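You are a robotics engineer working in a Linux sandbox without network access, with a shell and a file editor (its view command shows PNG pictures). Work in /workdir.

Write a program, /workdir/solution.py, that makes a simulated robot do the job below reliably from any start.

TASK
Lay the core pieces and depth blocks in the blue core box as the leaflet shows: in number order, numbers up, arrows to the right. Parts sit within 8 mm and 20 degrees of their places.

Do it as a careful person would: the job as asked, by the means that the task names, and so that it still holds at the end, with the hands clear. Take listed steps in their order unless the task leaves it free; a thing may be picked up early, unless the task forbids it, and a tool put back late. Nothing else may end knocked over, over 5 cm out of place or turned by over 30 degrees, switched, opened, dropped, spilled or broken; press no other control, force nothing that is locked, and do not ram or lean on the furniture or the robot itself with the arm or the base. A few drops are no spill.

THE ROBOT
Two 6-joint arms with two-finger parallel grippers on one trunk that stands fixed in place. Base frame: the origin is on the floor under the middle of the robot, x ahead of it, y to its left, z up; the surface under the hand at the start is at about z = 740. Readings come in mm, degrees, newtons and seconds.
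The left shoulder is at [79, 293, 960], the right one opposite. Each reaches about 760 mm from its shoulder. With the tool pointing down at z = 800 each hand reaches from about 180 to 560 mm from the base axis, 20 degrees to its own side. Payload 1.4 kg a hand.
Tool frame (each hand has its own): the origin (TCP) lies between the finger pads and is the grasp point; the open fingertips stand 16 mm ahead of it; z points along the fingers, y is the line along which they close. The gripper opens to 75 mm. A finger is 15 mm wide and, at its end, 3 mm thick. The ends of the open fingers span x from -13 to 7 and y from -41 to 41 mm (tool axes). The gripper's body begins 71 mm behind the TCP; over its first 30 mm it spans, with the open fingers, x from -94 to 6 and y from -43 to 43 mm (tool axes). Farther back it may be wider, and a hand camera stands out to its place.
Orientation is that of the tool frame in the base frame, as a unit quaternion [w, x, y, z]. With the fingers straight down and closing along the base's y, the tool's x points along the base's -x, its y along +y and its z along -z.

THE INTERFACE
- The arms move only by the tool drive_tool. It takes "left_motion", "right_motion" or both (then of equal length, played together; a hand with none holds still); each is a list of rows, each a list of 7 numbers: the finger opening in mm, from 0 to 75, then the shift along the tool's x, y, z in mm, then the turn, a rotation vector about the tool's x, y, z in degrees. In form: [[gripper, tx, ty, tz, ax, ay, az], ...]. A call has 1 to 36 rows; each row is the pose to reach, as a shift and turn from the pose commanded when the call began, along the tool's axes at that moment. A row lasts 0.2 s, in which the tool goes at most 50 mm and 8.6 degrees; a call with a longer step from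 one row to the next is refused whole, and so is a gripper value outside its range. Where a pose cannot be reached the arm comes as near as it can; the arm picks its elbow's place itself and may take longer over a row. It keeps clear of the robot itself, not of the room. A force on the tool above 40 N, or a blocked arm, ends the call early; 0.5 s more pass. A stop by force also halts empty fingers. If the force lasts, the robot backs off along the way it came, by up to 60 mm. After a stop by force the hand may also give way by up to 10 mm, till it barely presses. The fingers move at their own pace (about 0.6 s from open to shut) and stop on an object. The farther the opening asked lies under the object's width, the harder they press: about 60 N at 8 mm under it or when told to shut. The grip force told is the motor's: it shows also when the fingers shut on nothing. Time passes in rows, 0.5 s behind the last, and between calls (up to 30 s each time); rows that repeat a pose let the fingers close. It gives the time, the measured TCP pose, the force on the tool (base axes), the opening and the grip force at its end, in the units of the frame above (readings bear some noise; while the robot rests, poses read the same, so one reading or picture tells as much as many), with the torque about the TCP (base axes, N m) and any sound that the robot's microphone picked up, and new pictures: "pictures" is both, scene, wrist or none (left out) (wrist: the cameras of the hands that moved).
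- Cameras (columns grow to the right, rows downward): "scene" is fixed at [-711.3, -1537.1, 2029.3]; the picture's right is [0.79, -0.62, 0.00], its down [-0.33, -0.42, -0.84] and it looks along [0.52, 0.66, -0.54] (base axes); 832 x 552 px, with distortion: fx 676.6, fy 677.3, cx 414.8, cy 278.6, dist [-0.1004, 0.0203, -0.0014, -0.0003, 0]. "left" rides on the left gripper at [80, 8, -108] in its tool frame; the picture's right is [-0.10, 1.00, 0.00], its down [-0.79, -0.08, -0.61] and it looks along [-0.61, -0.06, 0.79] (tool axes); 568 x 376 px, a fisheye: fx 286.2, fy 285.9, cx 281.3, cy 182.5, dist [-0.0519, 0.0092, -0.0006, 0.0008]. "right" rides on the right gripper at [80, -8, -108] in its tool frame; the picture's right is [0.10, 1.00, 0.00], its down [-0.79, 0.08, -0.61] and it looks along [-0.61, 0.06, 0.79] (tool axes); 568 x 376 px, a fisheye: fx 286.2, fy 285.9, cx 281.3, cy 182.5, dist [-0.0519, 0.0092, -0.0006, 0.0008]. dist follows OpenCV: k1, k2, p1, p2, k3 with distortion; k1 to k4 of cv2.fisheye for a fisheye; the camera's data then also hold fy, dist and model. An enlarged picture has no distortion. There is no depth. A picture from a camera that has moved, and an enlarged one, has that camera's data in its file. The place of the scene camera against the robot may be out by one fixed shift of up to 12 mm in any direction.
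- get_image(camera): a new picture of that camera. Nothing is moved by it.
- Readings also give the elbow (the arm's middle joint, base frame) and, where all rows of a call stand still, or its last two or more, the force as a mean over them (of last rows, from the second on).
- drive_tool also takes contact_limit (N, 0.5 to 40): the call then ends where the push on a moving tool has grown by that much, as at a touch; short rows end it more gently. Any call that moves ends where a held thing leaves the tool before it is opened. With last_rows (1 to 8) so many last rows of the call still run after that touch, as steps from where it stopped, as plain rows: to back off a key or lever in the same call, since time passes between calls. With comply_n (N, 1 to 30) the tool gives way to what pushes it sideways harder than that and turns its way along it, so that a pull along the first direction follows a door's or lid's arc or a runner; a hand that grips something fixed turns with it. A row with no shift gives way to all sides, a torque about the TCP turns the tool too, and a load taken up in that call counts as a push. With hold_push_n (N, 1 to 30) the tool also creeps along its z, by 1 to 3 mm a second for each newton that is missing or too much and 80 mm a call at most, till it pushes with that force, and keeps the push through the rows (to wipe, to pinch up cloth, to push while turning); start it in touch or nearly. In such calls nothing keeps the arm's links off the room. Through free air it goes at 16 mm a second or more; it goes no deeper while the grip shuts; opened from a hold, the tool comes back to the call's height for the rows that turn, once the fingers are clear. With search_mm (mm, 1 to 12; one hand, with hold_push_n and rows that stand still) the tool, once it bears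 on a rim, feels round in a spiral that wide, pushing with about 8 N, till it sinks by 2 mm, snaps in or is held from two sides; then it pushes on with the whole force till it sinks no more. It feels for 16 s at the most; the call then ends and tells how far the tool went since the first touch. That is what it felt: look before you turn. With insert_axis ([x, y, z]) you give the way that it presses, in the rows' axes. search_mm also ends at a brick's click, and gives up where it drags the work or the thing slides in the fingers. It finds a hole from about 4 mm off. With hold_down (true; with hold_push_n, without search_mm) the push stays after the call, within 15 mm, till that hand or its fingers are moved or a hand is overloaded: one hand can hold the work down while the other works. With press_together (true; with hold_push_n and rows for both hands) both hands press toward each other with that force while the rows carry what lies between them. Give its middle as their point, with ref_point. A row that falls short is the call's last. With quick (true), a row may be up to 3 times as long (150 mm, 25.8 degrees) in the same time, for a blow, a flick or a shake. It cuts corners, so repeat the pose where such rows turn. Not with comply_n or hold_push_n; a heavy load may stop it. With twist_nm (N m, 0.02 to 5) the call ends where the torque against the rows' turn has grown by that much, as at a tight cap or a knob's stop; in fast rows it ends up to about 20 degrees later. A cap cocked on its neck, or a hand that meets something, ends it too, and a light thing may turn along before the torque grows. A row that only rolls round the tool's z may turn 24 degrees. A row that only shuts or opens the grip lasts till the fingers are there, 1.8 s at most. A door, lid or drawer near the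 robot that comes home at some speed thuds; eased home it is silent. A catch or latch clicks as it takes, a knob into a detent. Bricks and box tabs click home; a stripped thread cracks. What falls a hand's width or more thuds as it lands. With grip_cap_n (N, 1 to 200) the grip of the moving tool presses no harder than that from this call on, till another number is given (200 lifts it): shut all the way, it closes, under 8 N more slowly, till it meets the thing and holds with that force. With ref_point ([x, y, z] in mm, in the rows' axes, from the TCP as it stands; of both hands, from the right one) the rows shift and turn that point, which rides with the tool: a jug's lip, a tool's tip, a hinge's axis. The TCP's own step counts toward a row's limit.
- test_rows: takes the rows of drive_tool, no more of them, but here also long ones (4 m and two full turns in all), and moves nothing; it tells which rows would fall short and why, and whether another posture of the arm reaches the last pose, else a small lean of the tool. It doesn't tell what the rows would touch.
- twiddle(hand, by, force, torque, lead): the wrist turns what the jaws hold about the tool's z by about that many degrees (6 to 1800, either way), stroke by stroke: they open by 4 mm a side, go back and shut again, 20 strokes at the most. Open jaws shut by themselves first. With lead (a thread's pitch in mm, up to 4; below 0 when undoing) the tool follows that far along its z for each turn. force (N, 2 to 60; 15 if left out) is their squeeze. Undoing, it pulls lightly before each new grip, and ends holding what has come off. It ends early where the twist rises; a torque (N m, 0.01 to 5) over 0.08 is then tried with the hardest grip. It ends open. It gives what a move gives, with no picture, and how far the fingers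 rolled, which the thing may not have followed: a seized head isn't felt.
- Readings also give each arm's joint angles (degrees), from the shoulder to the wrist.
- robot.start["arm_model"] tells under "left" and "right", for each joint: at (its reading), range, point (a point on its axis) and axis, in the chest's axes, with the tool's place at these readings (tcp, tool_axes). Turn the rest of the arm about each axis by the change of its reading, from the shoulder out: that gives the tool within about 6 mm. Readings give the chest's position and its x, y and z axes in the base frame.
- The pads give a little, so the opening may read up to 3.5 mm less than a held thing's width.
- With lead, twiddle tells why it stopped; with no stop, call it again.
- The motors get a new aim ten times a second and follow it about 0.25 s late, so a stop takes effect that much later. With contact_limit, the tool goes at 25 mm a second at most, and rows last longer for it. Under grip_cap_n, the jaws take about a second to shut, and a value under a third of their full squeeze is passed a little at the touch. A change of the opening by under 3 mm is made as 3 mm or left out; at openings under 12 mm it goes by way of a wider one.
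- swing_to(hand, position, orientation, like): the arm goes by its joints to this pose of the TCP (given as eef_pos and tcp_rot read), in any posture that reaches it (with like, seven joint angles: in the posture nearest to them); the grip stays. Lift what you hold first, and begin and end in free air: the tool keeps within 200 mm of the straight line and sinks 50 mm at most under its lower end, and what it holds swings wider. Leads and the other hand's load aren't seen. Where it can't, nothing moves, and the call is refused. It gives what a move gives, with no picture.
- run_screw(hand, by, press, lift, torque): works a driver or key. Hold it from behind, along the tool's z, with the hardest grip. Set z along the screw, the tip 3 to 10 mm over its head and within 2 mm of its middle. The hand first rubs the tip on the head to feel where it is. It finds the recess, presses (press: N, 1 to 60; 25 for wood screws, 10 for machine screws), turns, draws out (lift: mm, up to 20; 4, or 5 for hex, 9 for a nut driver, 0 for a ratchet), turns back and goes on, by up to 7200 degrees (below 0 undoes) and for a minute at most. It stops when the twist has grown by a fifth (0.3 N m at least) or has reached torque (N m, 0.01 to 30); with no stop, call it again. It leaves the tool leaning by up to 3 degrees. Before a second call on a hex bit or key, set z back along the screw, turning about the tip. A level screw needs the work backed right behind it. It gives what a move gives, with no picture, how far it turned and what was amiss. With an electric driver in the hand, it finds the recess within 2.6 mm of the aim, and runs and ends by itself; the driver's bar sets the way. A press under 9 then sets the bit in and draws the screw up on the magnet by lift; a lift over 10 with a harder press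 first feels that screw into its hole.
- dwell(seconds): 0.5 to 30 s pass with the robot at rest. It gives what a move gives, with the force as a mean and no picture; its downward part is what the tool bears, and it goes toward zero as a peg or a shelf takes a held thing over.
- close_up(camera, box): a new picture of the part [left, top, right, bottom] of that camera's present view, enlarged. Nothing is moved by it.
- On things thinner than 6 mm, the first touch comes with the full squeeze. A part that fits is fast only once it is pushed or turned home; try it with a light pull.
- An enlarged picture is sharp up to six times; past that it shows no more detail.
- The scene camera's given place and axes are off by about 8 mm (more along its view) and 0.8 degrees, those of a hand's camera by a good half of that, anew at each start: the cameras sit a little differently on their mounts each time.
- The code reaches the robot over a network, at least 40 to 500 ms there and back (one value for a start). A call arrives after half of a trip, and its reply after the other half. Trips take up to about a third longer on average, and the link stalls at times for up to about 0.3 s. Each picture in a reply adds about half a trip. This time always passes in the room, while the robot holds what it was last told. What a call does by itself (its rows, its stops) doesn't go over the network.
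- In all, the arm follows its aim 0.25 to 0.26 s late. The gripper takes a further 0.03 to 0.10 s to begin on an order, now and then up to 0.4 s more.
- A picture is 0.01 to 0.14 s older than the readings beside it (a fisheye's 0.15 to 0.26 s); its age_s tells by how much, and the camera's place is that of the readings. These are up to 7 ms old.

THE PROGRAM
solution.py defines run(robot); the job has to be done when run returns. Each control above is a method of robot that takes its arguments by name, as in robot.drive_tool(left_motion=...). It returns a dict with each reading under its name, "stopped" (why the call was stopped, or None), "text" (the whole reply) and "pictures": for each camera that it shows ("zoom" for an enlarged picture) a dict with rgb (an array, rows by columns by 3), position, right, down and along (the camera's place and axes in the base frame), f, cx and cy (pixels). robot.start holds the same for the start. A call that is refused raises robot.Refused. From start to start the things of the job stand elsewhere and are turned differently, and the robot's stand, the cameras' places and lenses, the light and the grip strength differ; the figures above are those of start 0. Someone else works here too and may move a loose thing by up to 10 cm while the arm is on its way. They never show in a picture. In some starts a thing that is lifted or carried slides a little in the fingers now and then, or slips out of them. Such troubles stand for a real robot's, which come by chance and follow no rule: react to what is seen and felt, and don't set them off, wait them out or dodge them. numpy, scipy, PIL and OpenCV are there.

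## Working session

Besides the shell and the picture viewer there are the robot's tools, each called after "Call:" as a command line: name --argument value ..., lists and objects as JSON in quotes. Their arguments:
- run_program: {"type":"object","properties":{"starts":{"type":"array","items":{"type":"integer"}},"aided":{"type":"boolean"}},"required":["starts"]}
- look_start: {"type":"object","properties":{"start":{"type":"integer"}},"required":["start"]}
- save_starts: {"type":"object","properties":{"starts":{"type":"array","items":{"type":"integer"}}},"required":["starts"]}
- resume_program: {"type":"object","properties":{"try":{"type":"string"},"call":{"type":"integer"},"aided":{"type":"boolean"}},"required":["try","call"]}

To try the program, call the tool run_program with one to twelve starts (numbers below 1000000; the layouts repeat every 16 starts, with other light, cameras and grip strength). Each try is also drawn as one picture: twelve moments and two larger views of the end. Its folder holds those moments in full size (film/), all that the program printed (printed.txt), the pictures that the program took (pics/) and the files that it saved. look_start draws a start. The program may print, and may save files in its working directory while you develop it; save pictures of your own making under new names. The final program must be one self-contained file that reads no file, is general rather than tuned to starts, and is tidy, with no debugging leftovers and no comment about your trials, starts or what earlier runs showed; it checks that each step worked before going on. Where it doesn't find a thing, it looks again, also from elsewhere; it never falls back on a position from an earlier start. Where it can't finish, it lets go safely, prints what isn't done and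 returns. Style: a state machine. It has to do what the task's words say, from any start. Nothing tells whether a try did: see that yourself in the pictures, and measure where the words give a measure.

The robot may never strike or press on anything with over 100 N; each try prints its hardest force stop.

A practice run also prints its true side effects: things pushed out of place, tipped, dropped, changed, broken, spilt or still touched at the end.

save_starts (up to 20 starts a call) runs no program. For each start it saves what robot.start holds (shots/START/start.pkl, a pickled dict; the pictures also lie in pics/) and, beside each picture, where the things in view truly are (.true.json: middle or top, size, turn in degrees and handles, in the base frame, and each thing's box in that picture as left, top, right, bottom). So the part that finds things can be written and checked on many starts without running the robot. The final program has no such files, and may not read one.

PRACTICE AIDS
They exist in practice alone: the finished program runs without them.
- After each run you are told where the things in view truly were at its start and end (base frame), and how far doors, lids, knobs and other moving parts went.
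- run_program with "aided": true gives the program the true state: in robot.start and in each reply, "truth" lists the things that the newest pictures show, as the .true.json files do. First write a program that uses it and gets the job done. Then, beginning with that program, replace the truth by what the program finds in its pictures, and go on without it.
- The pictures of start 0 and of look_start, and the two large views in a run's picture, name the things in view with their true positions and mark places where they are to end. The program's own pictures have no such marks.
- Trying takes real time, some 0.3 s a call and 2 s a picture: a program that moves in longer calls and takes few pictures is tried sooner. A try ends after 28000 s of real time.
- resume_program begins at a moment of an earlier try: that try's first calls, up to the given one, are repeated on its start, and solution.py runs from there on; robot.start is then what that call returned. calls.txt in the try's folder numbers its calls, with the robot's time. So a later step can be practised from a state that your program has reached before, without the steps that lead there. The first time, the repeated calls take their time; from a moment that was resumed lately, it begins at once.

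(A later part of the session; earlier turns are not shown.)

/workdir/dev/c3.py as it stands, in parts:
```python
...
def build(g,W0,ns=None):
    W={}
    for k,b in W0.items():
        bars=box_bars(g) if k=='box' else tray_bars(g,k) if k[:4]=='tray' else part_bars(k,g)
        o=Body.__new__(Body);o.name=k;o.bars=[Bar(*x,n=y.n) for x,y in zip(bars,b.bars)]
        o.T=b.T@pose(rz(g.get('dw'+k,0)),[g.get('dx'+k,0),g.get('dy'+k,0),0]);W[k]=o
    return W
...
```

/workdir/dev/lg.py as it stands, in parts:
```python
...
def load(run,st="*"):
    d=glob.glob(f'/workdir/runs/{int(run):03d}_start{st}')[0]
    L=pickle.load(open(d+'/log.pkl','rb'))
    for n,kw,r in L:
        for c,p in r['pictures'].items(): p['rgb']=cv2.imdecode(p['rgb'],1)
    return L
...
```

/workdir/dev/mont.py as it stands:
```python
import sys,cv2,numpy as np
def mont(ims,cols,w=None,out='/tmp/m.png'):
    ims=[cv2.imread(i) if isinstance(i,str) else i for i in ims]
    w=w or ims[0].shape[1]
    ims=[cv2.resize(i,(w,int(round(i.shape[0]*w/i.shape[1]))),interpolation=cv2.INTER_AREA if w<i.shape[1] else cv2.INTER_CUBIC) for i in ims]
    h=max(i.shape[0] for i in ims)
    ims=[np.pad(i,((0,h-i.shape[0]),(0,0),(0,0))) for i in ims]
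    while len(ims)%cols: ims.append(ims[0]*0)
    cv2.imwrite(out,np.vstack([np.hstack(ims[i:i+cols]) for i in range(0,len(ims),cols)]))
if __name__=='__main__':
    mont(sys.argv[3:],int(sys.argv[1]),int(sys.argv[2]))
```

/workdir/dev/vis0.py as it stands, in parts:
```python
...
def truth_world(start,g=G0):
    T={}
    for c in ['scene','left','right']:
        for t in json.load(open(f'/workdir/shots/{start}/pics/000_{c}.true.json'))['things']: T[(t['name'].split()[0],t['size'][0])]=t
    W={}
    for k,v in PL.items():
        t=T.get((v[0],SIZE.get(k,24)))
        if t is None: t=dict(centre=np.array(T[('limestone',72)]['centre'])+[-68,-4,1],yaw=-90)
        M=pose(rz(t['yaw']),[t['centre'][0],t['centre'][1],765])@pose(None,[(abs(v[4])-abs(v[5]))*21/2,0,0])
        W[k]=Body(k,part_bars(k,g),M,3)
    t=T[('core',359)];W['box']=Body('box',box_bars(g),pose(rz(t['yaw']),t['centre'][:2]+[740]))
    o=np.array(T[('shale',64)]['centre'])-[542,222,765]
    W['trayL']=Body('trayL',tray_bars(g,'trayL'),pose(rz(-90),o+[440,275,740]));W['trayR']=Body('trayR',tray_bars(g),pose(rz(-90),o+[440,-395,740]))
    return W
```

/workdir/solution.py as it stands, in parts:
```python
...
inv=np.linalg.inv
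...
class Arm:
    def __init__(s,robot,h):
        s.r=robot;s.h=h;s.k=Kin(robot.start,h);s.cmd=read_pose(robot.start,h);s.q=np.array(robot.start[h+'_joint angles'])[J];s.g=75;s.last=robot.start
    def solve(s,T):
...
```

View /tmp/m.png

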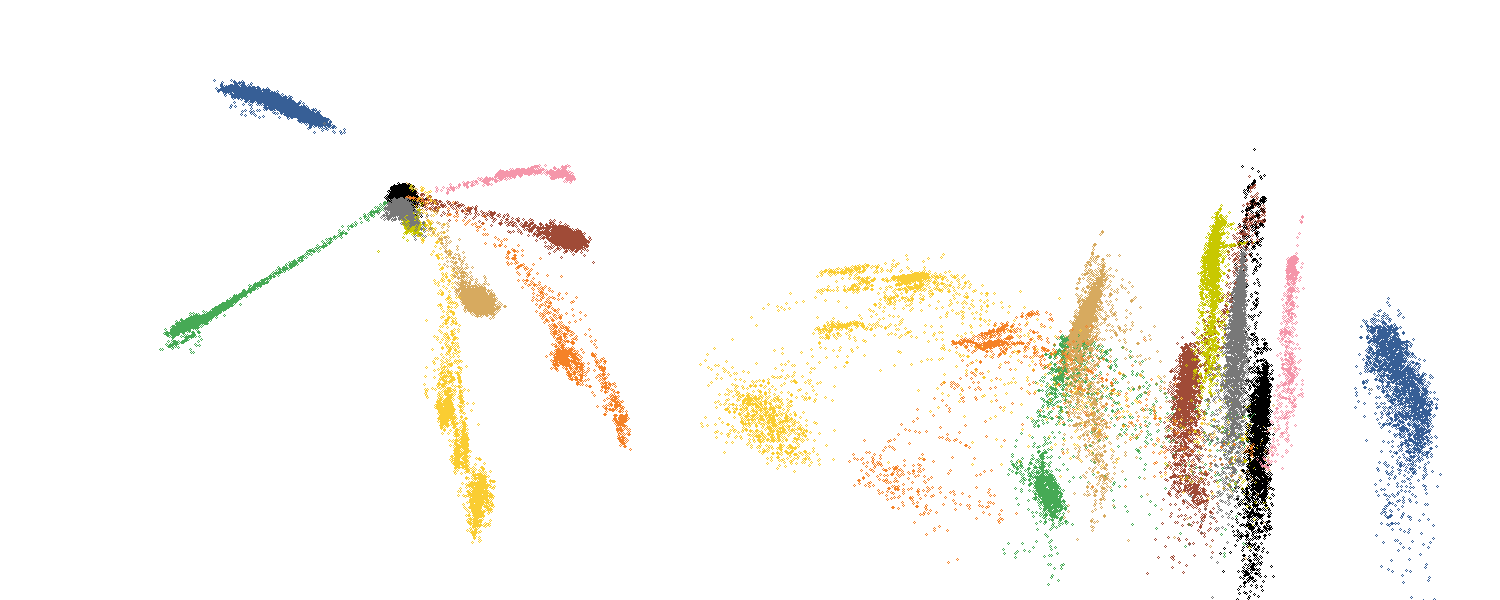

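```bash
mkdir -p /workdir/src; cd /workdir/src; cat > 1_head.py <<'E'
"""Lay the core pieces and depth blocks in the core box, as the leaflet shows.

The hand cameras find the box, the two trays and every part by fitting their edges and
reading the numbers. The same pictures teach the program how far each arm is from where
it is read. A state machine (class Job) then moves one part at a time, by way of a free
channel where one hand cannot do it in one go, and looks after every step.

Lengths are in mm and angles in degrees. A pose is a 4 x 4 matrix. In the frame of the
box, a tray or a part, x runs along the channels (the way of the arrows) and z is up.
"""
from dataclasses import dataclass
from enum import Enum, auto
from itertools import product

import cv2
import numpy as np
from numpy.linalg import inv, norm
from scipy.spatial.transform import Rotation

TABLE = 740.0
RADIUS = 21.0
BLOCK_TOP = 23.0
RIGHTWARD = -90.0
ROWS = (71.6, 3.6, -64.4)

# The leaflet, in its order: mark, material, row, place along the row, length, end slants.
LEAFLET = (
    ("12.0", "green", 0, -153.5, 24.0, 0, 0),
    ("1", "sandstone", 0, -108.4, 61.2, 0, 0.44),
    ("2", "sandstone", 0, -31.4, 86.0, 0.44, -0.29),
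    ("3", "sandstone", 0, 49.9, 69.2, -0.29, 0.37),
    ("4", "mudstone", 0, 126.4, 77.9, 0.37, 0),
    ("5", "mudstone", 1, -123.8, 82.7, 0, -0.44),
    ("6", "mudstone", 1, -50.8, 57.1, -0.44, 0),
    ("12.4", "yellow", 1, -7.5, 24.0, 0, 0),
    ("7", "limestone", 1, 52.8, 91.3, 0, 0.32),
    ("8", "limestone", 1, 133.2, 64.3, 0.32, 0),
    ("9", "limestone", 2, -129.2, 72.3, 0, -0.37),
    ("10", "shale", 2, -60.8, 59.1, -0.37, 0),
    ("12.7", "orange", 2, -16.5, 24.0, 0, 0),
    ("11", "shale", 2, 40.2, 85.0, 0, 0.49),
    ("12", "shale", 2, 112.2, 52.9, 0.49, 0),
    ("12.9", "pink", 2, 153.5, 24.0, 0, 0),
)

# Pen strokes of the handwriting, for characters 21.5 high, and the arrow on a core piece.
STROKES = {
    "0": "9.5,9 1,0 0,-6.5 6,-8 13.5,-4 9.5,8.5",
    "1": "1.5,8 3,2.5 0,-8.5",
    "2": "1.5,7.5 8.5,8.5 13,5 0,-8.5 15.5,-6.5",
    "3": "0,7 13,8.5 3.5,1 11.5,-2 11,-7 1,-8.5",
    "4": "0,5.5 2,0 11,1.5; 8.5,8.5 5.5,-8",
    "5": "15,6.5 3,7.5 0,3 9.5,-3 8.5,-8 0.5,-7.5",
    "6": "8,9 3,3 0,-7 3,-9 11,-5 9,-1 3.5,-4.5",
    "7": "0,8 9,7.5 10,2 4.5,-8; 1.5,-2 13.5,-0.5",
    "8": "6.5,7.5 2.5,8.5 0,4 7,-5.5 4.5,-9 0.5,-6.5 1.5,-2 11,5 11,8",
    "9": "9.5,3 0,1.5 0,5 6,9 9,6 6.5,-8",
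    ".": "-4,-8 -3.5,-8.5",
}
ARROW = np.array([(2.7, -1.2), (12.2, -1.2), (12.2, -6.8), (21.1, 0), (12.2, 6.8), (12.2, 1.2), (2.7, 1.2)])

# Colours against that of the table: log(red / green), log(blue / green), log brightness.
COLOURS = {
    "table": (0, 0, -0.1),
    "box": (-0.2, 0.5, -0.3),
    "tray": (0.14, 0.09, -0.1),
    "sandstone": (0.36, -0.28, 0),
    "mudstone": (0.62, -0.03, -0.3),
    "limestone": (0.18, 0.03, 0.3),
    "shale": (0.14, 0.15, -0.5),
    "green": (-0.4, -0.34, -0.4),
    "yellow": (0.31, -0.8, 0),
    "orange": (0.65, -0.55, -0.2),
    "pink": (0.48, 0.23, 0.1),
}
WHITE_INK_ON = ("mudstone", "shale")


E
cat > 2_geometry.py <<'E'
# ---------------------------------------------------------------------------- geometry


def pose(shift=(0, 0, 0), turn=(0, 0, 0)):
    """The pose, or array of poses, with these shifts and rotation vectors."""
    shift, turn = np.broadcast_arrays(np.asarray(shift, float), np.asarray(turn, float))
    result = np.zeros(shift.shape[:-1] + (4, 4))
    matrices = Rotation.from_rotvec(np.radians(turn).reshape(-1, 3)).as_matrix()
    result[..., :3, :3] = matrices.reshape(shift.shape + (3,))
    result[..., :3, 3] = shift
    result[..., 3, 3] = 1
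    return result


def turned(x=0, y=0, z=0):
    return pose(turn=(x, y, z))


def shifted(x=0, y=0, z=0):
    return pose((x, y, z))


def frame(axes, origin):
    """The pose with these (nearly square) x, y and z axes."""
    result = pose(origin)
    result[:3, :3] = Rotation.from_matrix(np.transpose(axes)).as_matrix()
    return result


def twist(transform):
    """Shift and rotation vector of one pose."""
    return np.r_[transform[:3, 3], Rotation.from_matrix(transform[:3, :3]).as_rotvec(degrees=True)]


def difference(new, old):
    """Shift and rotation vector, in base axes, from one pose to another."""
    return np.r_[new[:3, 3] - old[:3, 3], twist(new @ inv(old))[3:]]


def apply(transform, points):
    return points @ transform[..., :3, :3].swapaxes(-1, -2) + transform[..., :3, 3][..., None, :]


def local(transform, point):
    return (point - transform[:3, 3]) @ transform[:3, :3]


def unit(vectors):
    return vectors / np.maximum(norm(vectors, axis=-1, keepdims=True), 1e-9)


def dot(a, b):
    return (a * b).sum(-1)


def angle_about(axis, a, b):
    return np.degrees(np.arctan2(dot(np.cross(a, b), axis), dot(a, b) - dot(a, axis) * dot(b, axis)))


def grid(*ranges):
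    return np.stack(np.meshgrid(*ranges), -1)


def spaced(a, b, step):
    """Points at about that step on the line from a to b."""
    count = max(1, round(norm(b - a) / step))
    return a + (b - a) * ((np.arange(count) + 0.5) / count)[:, None]


class Prism:
    """A convex (y, z) section drawn along x between two upright, maybe slanted, end faces."""

    def __init__(self, section, start, end, slants=(0, 0), step=5):
        section = np.array(section, float)
        count = len(section)
        self.ends = [np.c_[x + slant * section[:, 0], section] for x, slant in zip((start, end), slants)]
        first, last = self.ends
        sides = np.roll(section, -1, 0) - section
        self.normals = unit(np.vstack([np.c_[np.zeros(count), sides[:, 1], -sides[:, 0]],
                                       (-1, slants[0], 0), (1, -slants[1], 0)]))
        self.offsets = dot(self.normals, np.vstack([first, first[0], last[0]]))
        points, tangents, faces = [], [], []
        for i in range(count):
            j = (i + 1) % count
            for a, b, pair in ((first[i], last[i], ((i - 1) % count, i)),
                               (first[i], first[j], (i, count)), (last[i], last[j], (i, count + 1))):
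                line = spaced(a, b, step)
                points.extend(line)
                tangents.extend([unit(b - a)] * len(line))
                faces.extend([pair] * len(line))
        self.points, self.tangents, self.faces = np.array(points), np.array(tangents), np.array(faces)
        self.sharp = dot(self.normals[self.faces[:, 0]], self.normals[self.faces[:, 1]]) < 0.9

    def edges(self, eye):
        """Points and directions of the outline and of the sharp edges that face the eye."""
        facing = (self.normals @ eye > self.offsets)[self.faces]
        shown = (facing[:, 0] != facing[:, 1]) | (facing[:, 0] & self.sharp)
        return self.points[shown], self.tangents[shown]

    def hides(self, eye, points, grow):
        speed = self.normals @ (points - eye).T
        crossing = (self.offsets + grow - self.normals @ eye)[:, None] / np.where(abs(speed) < 1e-9, 1e-9, speed)
        enters = np.where(speed < -1e-9, crossing, 0).max(0)
        leaves = np.where(speed < -1e-9, 1, crossing).min(0)
        return enters < np.minimum(leaves, 1)

    def distance(self, points):
        return (self.normals @ points.T - self.offsets[:, None]).max(0)


class Body:
    """A rigid thing made of prisms; its pose is None while it is not known."""

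    pose = None

    def __init__(self, prisms):
        self.prisms = prisms
        self.corners = np.vstack([ring for prism in prisms for ring in prism.ends])
        self.low, self.high = self.corners.min(0), self.corners.max(0)
        self.size = norm(self.corners, axis=1).max()

    def edges(self, eye):
        """Points and directions, in the body's frame, of edges seen from an eye in that frame."""
        points, tangents = zip(*(prism.edges(eye) for prism in self.prisms))
        return np.vstack(points), np.vstack(tangents)

    def hides(self, eye, points, grow=0.0):
        """Which of the points the body hides from the eye."""
        eye, points = local(self.pose, eye), local(self.pose, points)
        hidden = norm(np.cross(unit(points - eye), eye), axis=1) < self.size + 2 * abs(grow)
        if hidden.any():
            hidden[hidden] = np.any([prism.hides(eye, points[hidden], grow) for prism in self.prisms], 0)
        return hidden

    def distance(self, points, far=12.0):
        """How far the points lie outside the body, up to far."""
        points = local(self.pose, points)
        near = ((points > self.low - far) & (points < self.high + far)).all(-1)
        result = np.full(near.shape, far)
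        if near.any():
            result[near] = np.min([prism.distance(points[near]) for prism in self.prisms], 0).clip(max=far)
        return result


E
cat > 3_things.py <<'E'
# ------------------------------------------------------------------------------ things


def slab(x0, x1, y0, y1, height):
    return Prism([(y0, 0), (y1, 0), (y1, height), (y0, height)], x0, x1)


class Holder(Body):
    """The box or a tray: walls round V-shaped channels."""

    def __init__(self, colour, channels, half_length, floor, walls):
        self.colour, self.channels, self.half_length = colour, channels, half_length
        self.seat = floor + RADIUS
        first, last = min(channels) - 34, max(channels) + 34
        ribs = [Prism([(max(y - 22, first), floor), (min(y + 22, last), floor),
                       (min(y + 8.15, last), floor + 14.1), (max(y - 8.15, first), floor + 14.1)],
                      -half_length, half_length) for y in np.arange(first, last + 1, 68)]
        bottom = slab(-half_length - 1, half_length + 1, first - 1, last + 1, floor)
        super().__init__(walls + ribs + [bottom])

    def seat_pose(self, channel, along):
        """The pose of a part that lies in this channel with its number up."""
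        return self.pose @ shifted(along, channel, self.seat)


def core_box():
    walls = [slab(-179.5, 179.5, -111, -97.7, 23.5), slab(-179.5, 179.5, 106, 111, 60),
             slab(-179.5, -167.8, -97.7, 106, 35), slab(167.8, 179.5, -97.7, 106, 35)]
    return Holder("box", ROWS, 167.8, 8.3, walls)


def tray():
    walls = [slab(-124.8, 124.8, -138.7, -136, 17.6), slab(-124.8, 124.8, 136, 138.7, 17.6),
             slab(-124.8, -122.1, -136, 136, 17.6), slab(122.1, 124.8, -136, 136, 17.6)]
    return Holder("tray", (102, 34, -34, -102), 122.1, 4.0, walls)


def written(text, width):
    """The text's strokes, centred and shrunk to that width, and the breadth of the pen."""
    strokes, cursor = [], 0.0
    for character in text:
        glyph = [np.array([point.split(",") for point in stroke.split()], float) + (cursor, 0)
                 for stroke in STROKES[character].split(";")]
        strokes += glyph
        cursor = np.vstack(glyph)[:, 0].max() + 7
    span = cursor - 7
    scale = min(1.0, width / (span + 4.6))
    return [(stroke - (span / 2, 0)) * scale for stroke in strokes], 4.6 * scale


class Part(Body):
    """A core piece or a depth block. Its origin is the middle of its axis."""

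    def __init__(self, mark, material, row, along, length, *slants):
        self.mark, self.material, self.row, self.along, self.length = mark, material, row, along, length
        self.is_block = "." in mark
        self.name = f"depth block {mark}" if self.is_block else f"core piece {mark}"
        self.holder = None
        self.rest = None
        self.last_seen = None
        angles = np.radians(np.arange(180, 361, 15) if self.is_block else np.arange(0, 360, 10))
        section = RADIUS * np.c_[np.cos(angles), np.sin(angles)]
        if self.is_block:
            section = np.vstack([section, (RADIUS, BLOCK_TOP), (-RADIUS, BLOCK_TOP)])
        super().__init__([Prism(section, -length / 2, length / 2, slants, step=3)])
        self.surface, self.areas = self.patches()
        self.arrow = ARROW * (min(1.0, length / 59.5), 1)
        self.template = self.draw_mark()

    @property
    def pose(self):
        return self.rest if self.holder is None else self.holder.pose @ self.rest

    def put(self, where, holder=None):
        """Note where the part is, in which holder it is seated, or (None) that it is lost."""
        self.holder = holder
        self.rest = where if holder is None else inv(holder.pose) @ where

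    def skin(self, flat):
        """The points of the marked surface at these (along, across) places."""
        along, across = flat[..., 0], flat[..., 1]
        if self.is_block:
            return np.stack([along, across, np.full_like(along, BLOCK_TOP)], -1)
        return np.stack([along, RADIUS * np.sin(across / RADIUS), RADIUS * np.cos(across / RADIUS)], -1)

    def patches(self):
        """Points spread over the surface, each with its outward area vector."""
        prism = self.prisms[0]
        first, last = (ring[::1 if self.is_block else 2] for ring in prism.ends)
        points, areas = [], []
        for i in range(len(first)):
            side = first[i] - first[i - 1]
            lines = list(zip(spaced(first[i - 1], first[i], 7), spaced(last[i - 1], last[i], 7)))
            for a, b in lines:
                strip = spaced(a, b, 6)
                points.extend(strip)
                areas.extend([np.cross(side, b - a) / len(lines) / len(strip)] * len(strip))
        for ring, normal in zip(prism.ends, prism.normals[-2:]):
            y, z = grid(np.arange(-18, 19, 6.0), np.arange(-18, 19, 6.0)).reshape(-1, 2).T
            face = np.c_[(normal @ ring[0] - normal[1] * y) / normal[0], y, z]
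            face = face[prism.distance(face) < 0.1]
            points.extend(face)
            areas.extend([36 * normal / abs(normal[0])] * len(face))
        return np.array(points), np.array(areas)

    def draw_mark(self):
        """The mark as brightness on the unrolled skin, two pixels to the mm."""
        half = np.array((9, 18) if self.is_block else (24, 13))
        canvas = np.zeros(half[::-1] * 20, np.float32)

        def pixels(points):
            return np.round((points + half) * 10 - 0.5).astype(np.int32)

        if self.is_block:
            strokes, pen = written(self.mark, 29.5)
            strokes = [stroke[:, ::-1] * (-1, 1) - (1, 0) for stroke in strokes]
        else:
            squeeze = self.arrow[0, 0] / ARROW[0, 0]
            strokes, pen = written(self.mark, 21 * squeeze)
            strokes = [stroke - (9.8 * squeeze, 0) for stroke in strokes]
            cv2.fillPoly(canvas, [pixels(self.arrow)], 1)
        cv2.polylines(canvas, [pixels(stroke) for stroke in strokes], False, 1, round(pen * 10))
        canvas = cv2.resize(canvas, None, fx=0.2, fy=0.2, interpolation=cv2.INTER_AREA)
        return cv2.GaussianBlur(canvas, (0, 0), 1) * (1 if self.material in WHITE_INK_ON else -1)

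    def edges(self, eye):
        points, tangents = super().edges(eye)
        if self.is_block:
            return points, tangents
        sides = list(zip(self.arrow, np.roll(self.arrow, 1, 0)))
        flat = np.vstack([spaced(a, b, 1.5) for a, b in sides])
        ahead = np.vstack([spaced(a, b, 1.5) + unit(b - a) * 0.1 for a, b in sides])
        arrow = self.skin(flat)
        facing = dot(unit(arrow * (0, 1, 1)), unit(eye - arrow)) > 0.3
        return np.vstack([points, arrow[facing]]), np.vstack([tangents, unit(self.skin(ahead) - arrow)[facing]])


E
cat > 4_arm.py <<'E'
# -------------------------------------------------------------------------------- arms

JOINTS = [0, 1, 3, 4, 5, 6]
DOWN = turned(y=180)
FINGERTIP = (6.3, 1.58, 13.5)
# One finger, with y counted from its pad, and the palm and the camera behind it (tool axes).
FINGER = np.array([(6.5, 0, 15), (6.5, 3, 15), (-5.5, 0, 15), (-5.5, 3, 15),
                   (9, 0, -60), (9, 21, -60), (-58, 0, -60), (-58, 21, -60)], float)
PALM = grid((-94, 12), (-64, 64), (-62, -88)).reshape(-1, 3)
CAMERA_BODY = grid((55, 105), (-30, 30), (-85, -115)).reshape(-1, 3)


class Chain:
    """The joints of one arm; both directions work on whole arrays."""

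    def __init__(self, start, side):
        model = start["arm_model"][side]
        chest = frame(start["chest axes"], start["chest position"])
        self.rest = np.array(model["at"], float)[JOINTS]
        self.limits = np.array(model["range"], float)[JOINTS]
        self.points = apply(chest, np.array(model["point"], float)[JOINTS])
        self.axes = unit(np.array(model["axis"], float)[JOINTS] @ chest[:3, :3].T)
        self.tool = chest @ frame(model["tool_axes"], model["tcp"])
        self.wrist = self.points[5] + self.axes[5] * (self.axes[5] @ (self.points[4] - self.points[5]))
        self.upper, self.fore = np.diff(self.points[1:4], axis=0)
        self.bend = angle_about(self.axes[1], self.upper, self.fore)
        self.limits[2, 0] = self.rest[2] - self.bend + 12

    def hinge(self, joint, angle):
        turn = pose(turn=np.multiply.outer(angle, self.axes[joint]))
        turn[..., :3, 3] = self.points[joint] - turn[..., :3, :3] @ self.points[joint]
        return turn

    def forward(self, angles):
        tool = self.tool
        for joint in reversed(range(6)):
            tool = self.hinge(joint, angles[..., joint] - self.rest[joint]) @ tool
        return tool

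    def solve(self, tool):
        """Joint angles with the elbow up; out of reach, the elbow comes out straight."""
        base, pitch, _, _, swing, roll = self.axes
        motion = tool @ inv(self.tool)
        wrist = motion[..., :3, :3] @ self.wrist + motion[..., :3, 3]
        q1 = angle_about(base, self.wrist - self.points[0], wrist - self.points[0])
        motion = self.hinge(0, -q1) @ motion
        pointing = motion[..., :3, :3] @ roll
        total = angle_about(pitch, np.cross(pitch, roll), np.cross(pitch, pointing))
        rest = self.hinge(1, -total)[..., :3, :3] @ motion[..., :3, :3]
        q5 = angle_about(swing, roll, rest @ roll)
        q6 = angle_about(roll, swing, self.hinge(4, -q5)[..., :3, :3] @ rest @ swing)
        span = (motion[..., :3, :3] @ self.wrist + motion[..., :3, 3] - self.points[1]
                - self.hinge(1, total)[..., :3, :3] @ (self.wrist - self.points[3]))
        upper, fore = norm(self.upper), norm(self.fore)
        cosine = (dot(span, span) - upper ** 2 - fore ** 2) / (2 * upper * fore)
        q3 = np.degrees(np.arccos(cosine.clip(-1, 1))) - self.bend
        q2 = angle_about(pitch, self.upper + self.hinge(2, q3)[..., :3, :3] @ self.fore, span)
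        return (np.stack([q1, q2, q3, total - q2 - q3, q5, q6], -1) + self.rest + 180) % 360 - 180

    def margin(self, angles):
        """How far the joint nearest to a limit stays from it."""
        return np.minimum(angles - self.limits[:, 0], self.limits[:, 1] - angles).min(-1)


class Arm:
    """One arm. Its methods take true tool poses and undo the arm's error.

    The error has 17 numbers: six joint offsets, shift and lean of the shoulder, and
    shift and turn of the camera on its mount.
    """

    ERROR_MEAN = np.r_[np.zeros(10), -0.8, np.zeros(6)]
    ERROR_SPREAD = np.array([1.5, 1.5, 1.5, 3, 2, 2, 12, 8, 6, 0.3, 0.3, 4, 4, 4, 0.6, 0.6, 0.6])

    def __init__(self, robot, side):
        self.robot, self.side = robot, side
        self.sign = 1 if side == "left" else -1
        self.chain = Chain(robot.start, side)
        self.mount = frame([(-0.097 * self.sign, 0.995, 0), (-0.787, -0.077 * self.sign, -0.612),
                            (-0.609, -0.06 * self.sign, 0.791)], (79.8, 7.8 * self.sign, -107.5))
        self.error = self.ERROR_MEAN.copy()
        self.drift = np.eye(4)
        self.reply = robot.start
        self.opening = 75.0

    @property
    def gap(self):
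        return self.reply[self.side + "_finger_gap"]

    @property
    def reading(self):
        w, x, y, z = self.reply[self.side + "_tcp_rot"]
        return frame(Rotation.from_quat((x, y, z, w)).as_matrix().T, self.reply[self.side + "_eef_pos"])

    @property
    def tool(self):
        """The true pose of the tool."""
        return self.drift @ self.tool_at(self.chain.solve(self.reading), self.error)

    def shoulder(self, error):
        pivot = self.chain.points[0]
        return pose(pivot + error[6:9], (error[9], error[10], 0)) @ pose(-pivot)

    def tool_at(self, angles, error):
        return self.shoulder(error) @ self.chain.forward(angles + error[:6])

    def camera_mount(self, error):
        return self.mount @ pose(error[11:14], error[14:17])

    def angles_for(self, tools):
        """The joint readings at which the tool truly has these poses."""
        return self.chain.solve(inv(self.shoulder(self.error)) @ tools) - self.error[:6]

    def follow(self, tools, **options):
        """Drive through the poses, one a row. Tells whether nothing stopped the arm."""
        readings = self.chain.forward(self.angles_for(inv(self.drift) @ np.array(tools)))
        origin = self.chain.forward(self.chain.solve(self.reading))
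        for first in range(0, len(readings), 36):
            batch = readings[first:first + 36]
            rows = [[self.opening] + twist(inv(origin) @ reading).tolist() for reading in batch]
            self.reply = self.robot.drive_tool(**{self.side + "_motion": rows}, **options)
            if self.reply["stopped"]:
                return False
            origin = batch[-1]
        return True

    def move(self, *waypoints, step=15.0, **options):
        """Go in straight lines through the waypoints."""
        rows, here = [], self.tool
        for waypoint in waypoints:
            change = twist(inv(here) @ waypoint)
            count = int(max(norm(change[:3]) / step, norm(change[3:]) / 4)) + 1
            shares = np.linspace(0, 1, count + 1)[1:, None]
            rows.extend(here @ pose(shares * change[:3], shares * change[3:]))
            here = waypoint
        return self.follow(rows + [here], **options)

    def settle(self, target, tolerance=1.0, **options):
        """Take up what the soft joints have left between the tool and the target."""
        for _ in range(3):
            miss = difference(target, self.tool)
            if norm(miss[:3]) < tolerance and norm(miss[3:]) < tolerance:
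                break
            if not self.move(target, **options):
                return False
        return True

    def travel(self, target, height):
        """Rise to that height, cross over to the target, and come down on it."""
        here = self.tool
        start, end = (shifted(z=max(0.0, height - tool[2, 3])) @ tool for tool in (here, target))
        first, last = self.angles_for(np.array([start, end]))
        count = int(max(norm(end[:3, 3] - start[:3, 3]) / 22, abs(last - first).max() / 5,
                        abs(last - first).sum() / 7)) + 2
        shares = (1 - np.cos(np.linspace(0, np.pi, count + 1)[1:, None])) / 4
        shares += np.linspace(0, 0.5, count + 1)[1:, None]
        crossing = self.tool_at(first + shares * (last - first), self.error)
        crossing[:, :3, 3] = start[:3, 3] + shares * (end[:3, 3] - start[:3, 3])
        rise = [shifted(z=z) @ here for z in np.arange(0, start[2, 3] - here[2, 3], 15)[1:]]
        fall = [shifted(z=-z) @ end for z in np.arange(0, end[2, 3] - target[2, 3], 12)[1:]]
        self.drift = np.eye(4)
        return self.follow(rise + [start] + list(crossing) + fall + [target, target])

    def set_fingers(self, opening):
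        self.opening = float(opening)
        self.reply = self.robot.drive_tool(**{self.side + "_motion": [[self.opening] + [0.0] * 6] * 3})

    def picture(self, box):
        return self.robot.close_up(camera=self.side, box=box)["pictures"]["zoom"]


E
cat > /workdir/build.sh <<'E'
#!/bin/bash
# build.sh [extra dev files...]
cd /workdir; cat src/[0-9]*.py "$@" > solution.py
E
chmod +x /workdir/build.sh; cd /workdir; ./build.sh; cat > dev/t1.py <<'E'
import sys;sys.path.insert(0,'/workdir')
from solution import *
import pickle,time
class R: start=pickle.load(open('/workdir/shots/2/start.pkl','rb'))
np.set_printoptions(suppress=True,precision=2)
for side in ('left','right'):
    a=Arm(R,side);c=a.chain;print(c.limits[2],c.bend)
    q=np.random.uniform([-50,0,40,-20,50,-115],[70,70,130,80,130,115],(5000,6));t=time.time();T=c.forward(q);q2=c.solve(T);print(time.time()-t,np.percentile(abs(q-q2),99,axis=0),np.percentile(abs(c.forward(q2)-T)[:,:3,3],99,axis=0))
    print(c.solve(a.reading),R.start[side+'_joint angles'])
P=[Part(*x) for x in LEAFLET]
from mont import mont
mont([np.pad((np.abs(p.template)*255).astype(np.uint8)[::-1],((0,0),(0,96-p.template.shape[1])))[...,None].repeat(3,2) for p in P],4,240)
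for p in P[:3]: print(len(p.surface),p.areas.sum(0),norm(p.areas,axis=1).sum(),(dot(p.areas,p.surface)>0).mean())
E
cd dev; python t1.py
```

```text
[ 25.76 175.  ] 91.32747780607356
0.012932062149047852 [0. 0. 0. 0. 0. 0.] [0.02 0.03 0.01]
[-48.07   3.33 104.97  71.36  90.47 -47.85] [-48.1, 3.2, 0.0, 105.1, 71.3, 90.4, -47.9]
[ 25.77 175.  ] 72.63285646313818
0.013679981231689453 [0.01 0.01 0.02 0.01 0.01 0.01] [0.05 0.05 0.04]
[44.91 18.78 86.39 74.58 89.76 44.8 ] [44.9, 18.8, 0.0, 86.4, 74.5, 89.8, 44.8]
182 [ 0. -0.  0.] 6786.844821093744 1.0
260 [ 0.   11.21  0.  ] 10821.45163598755 1.0
332 [  0.  -18.6   0. ] 14132.026626923525 1.0
```

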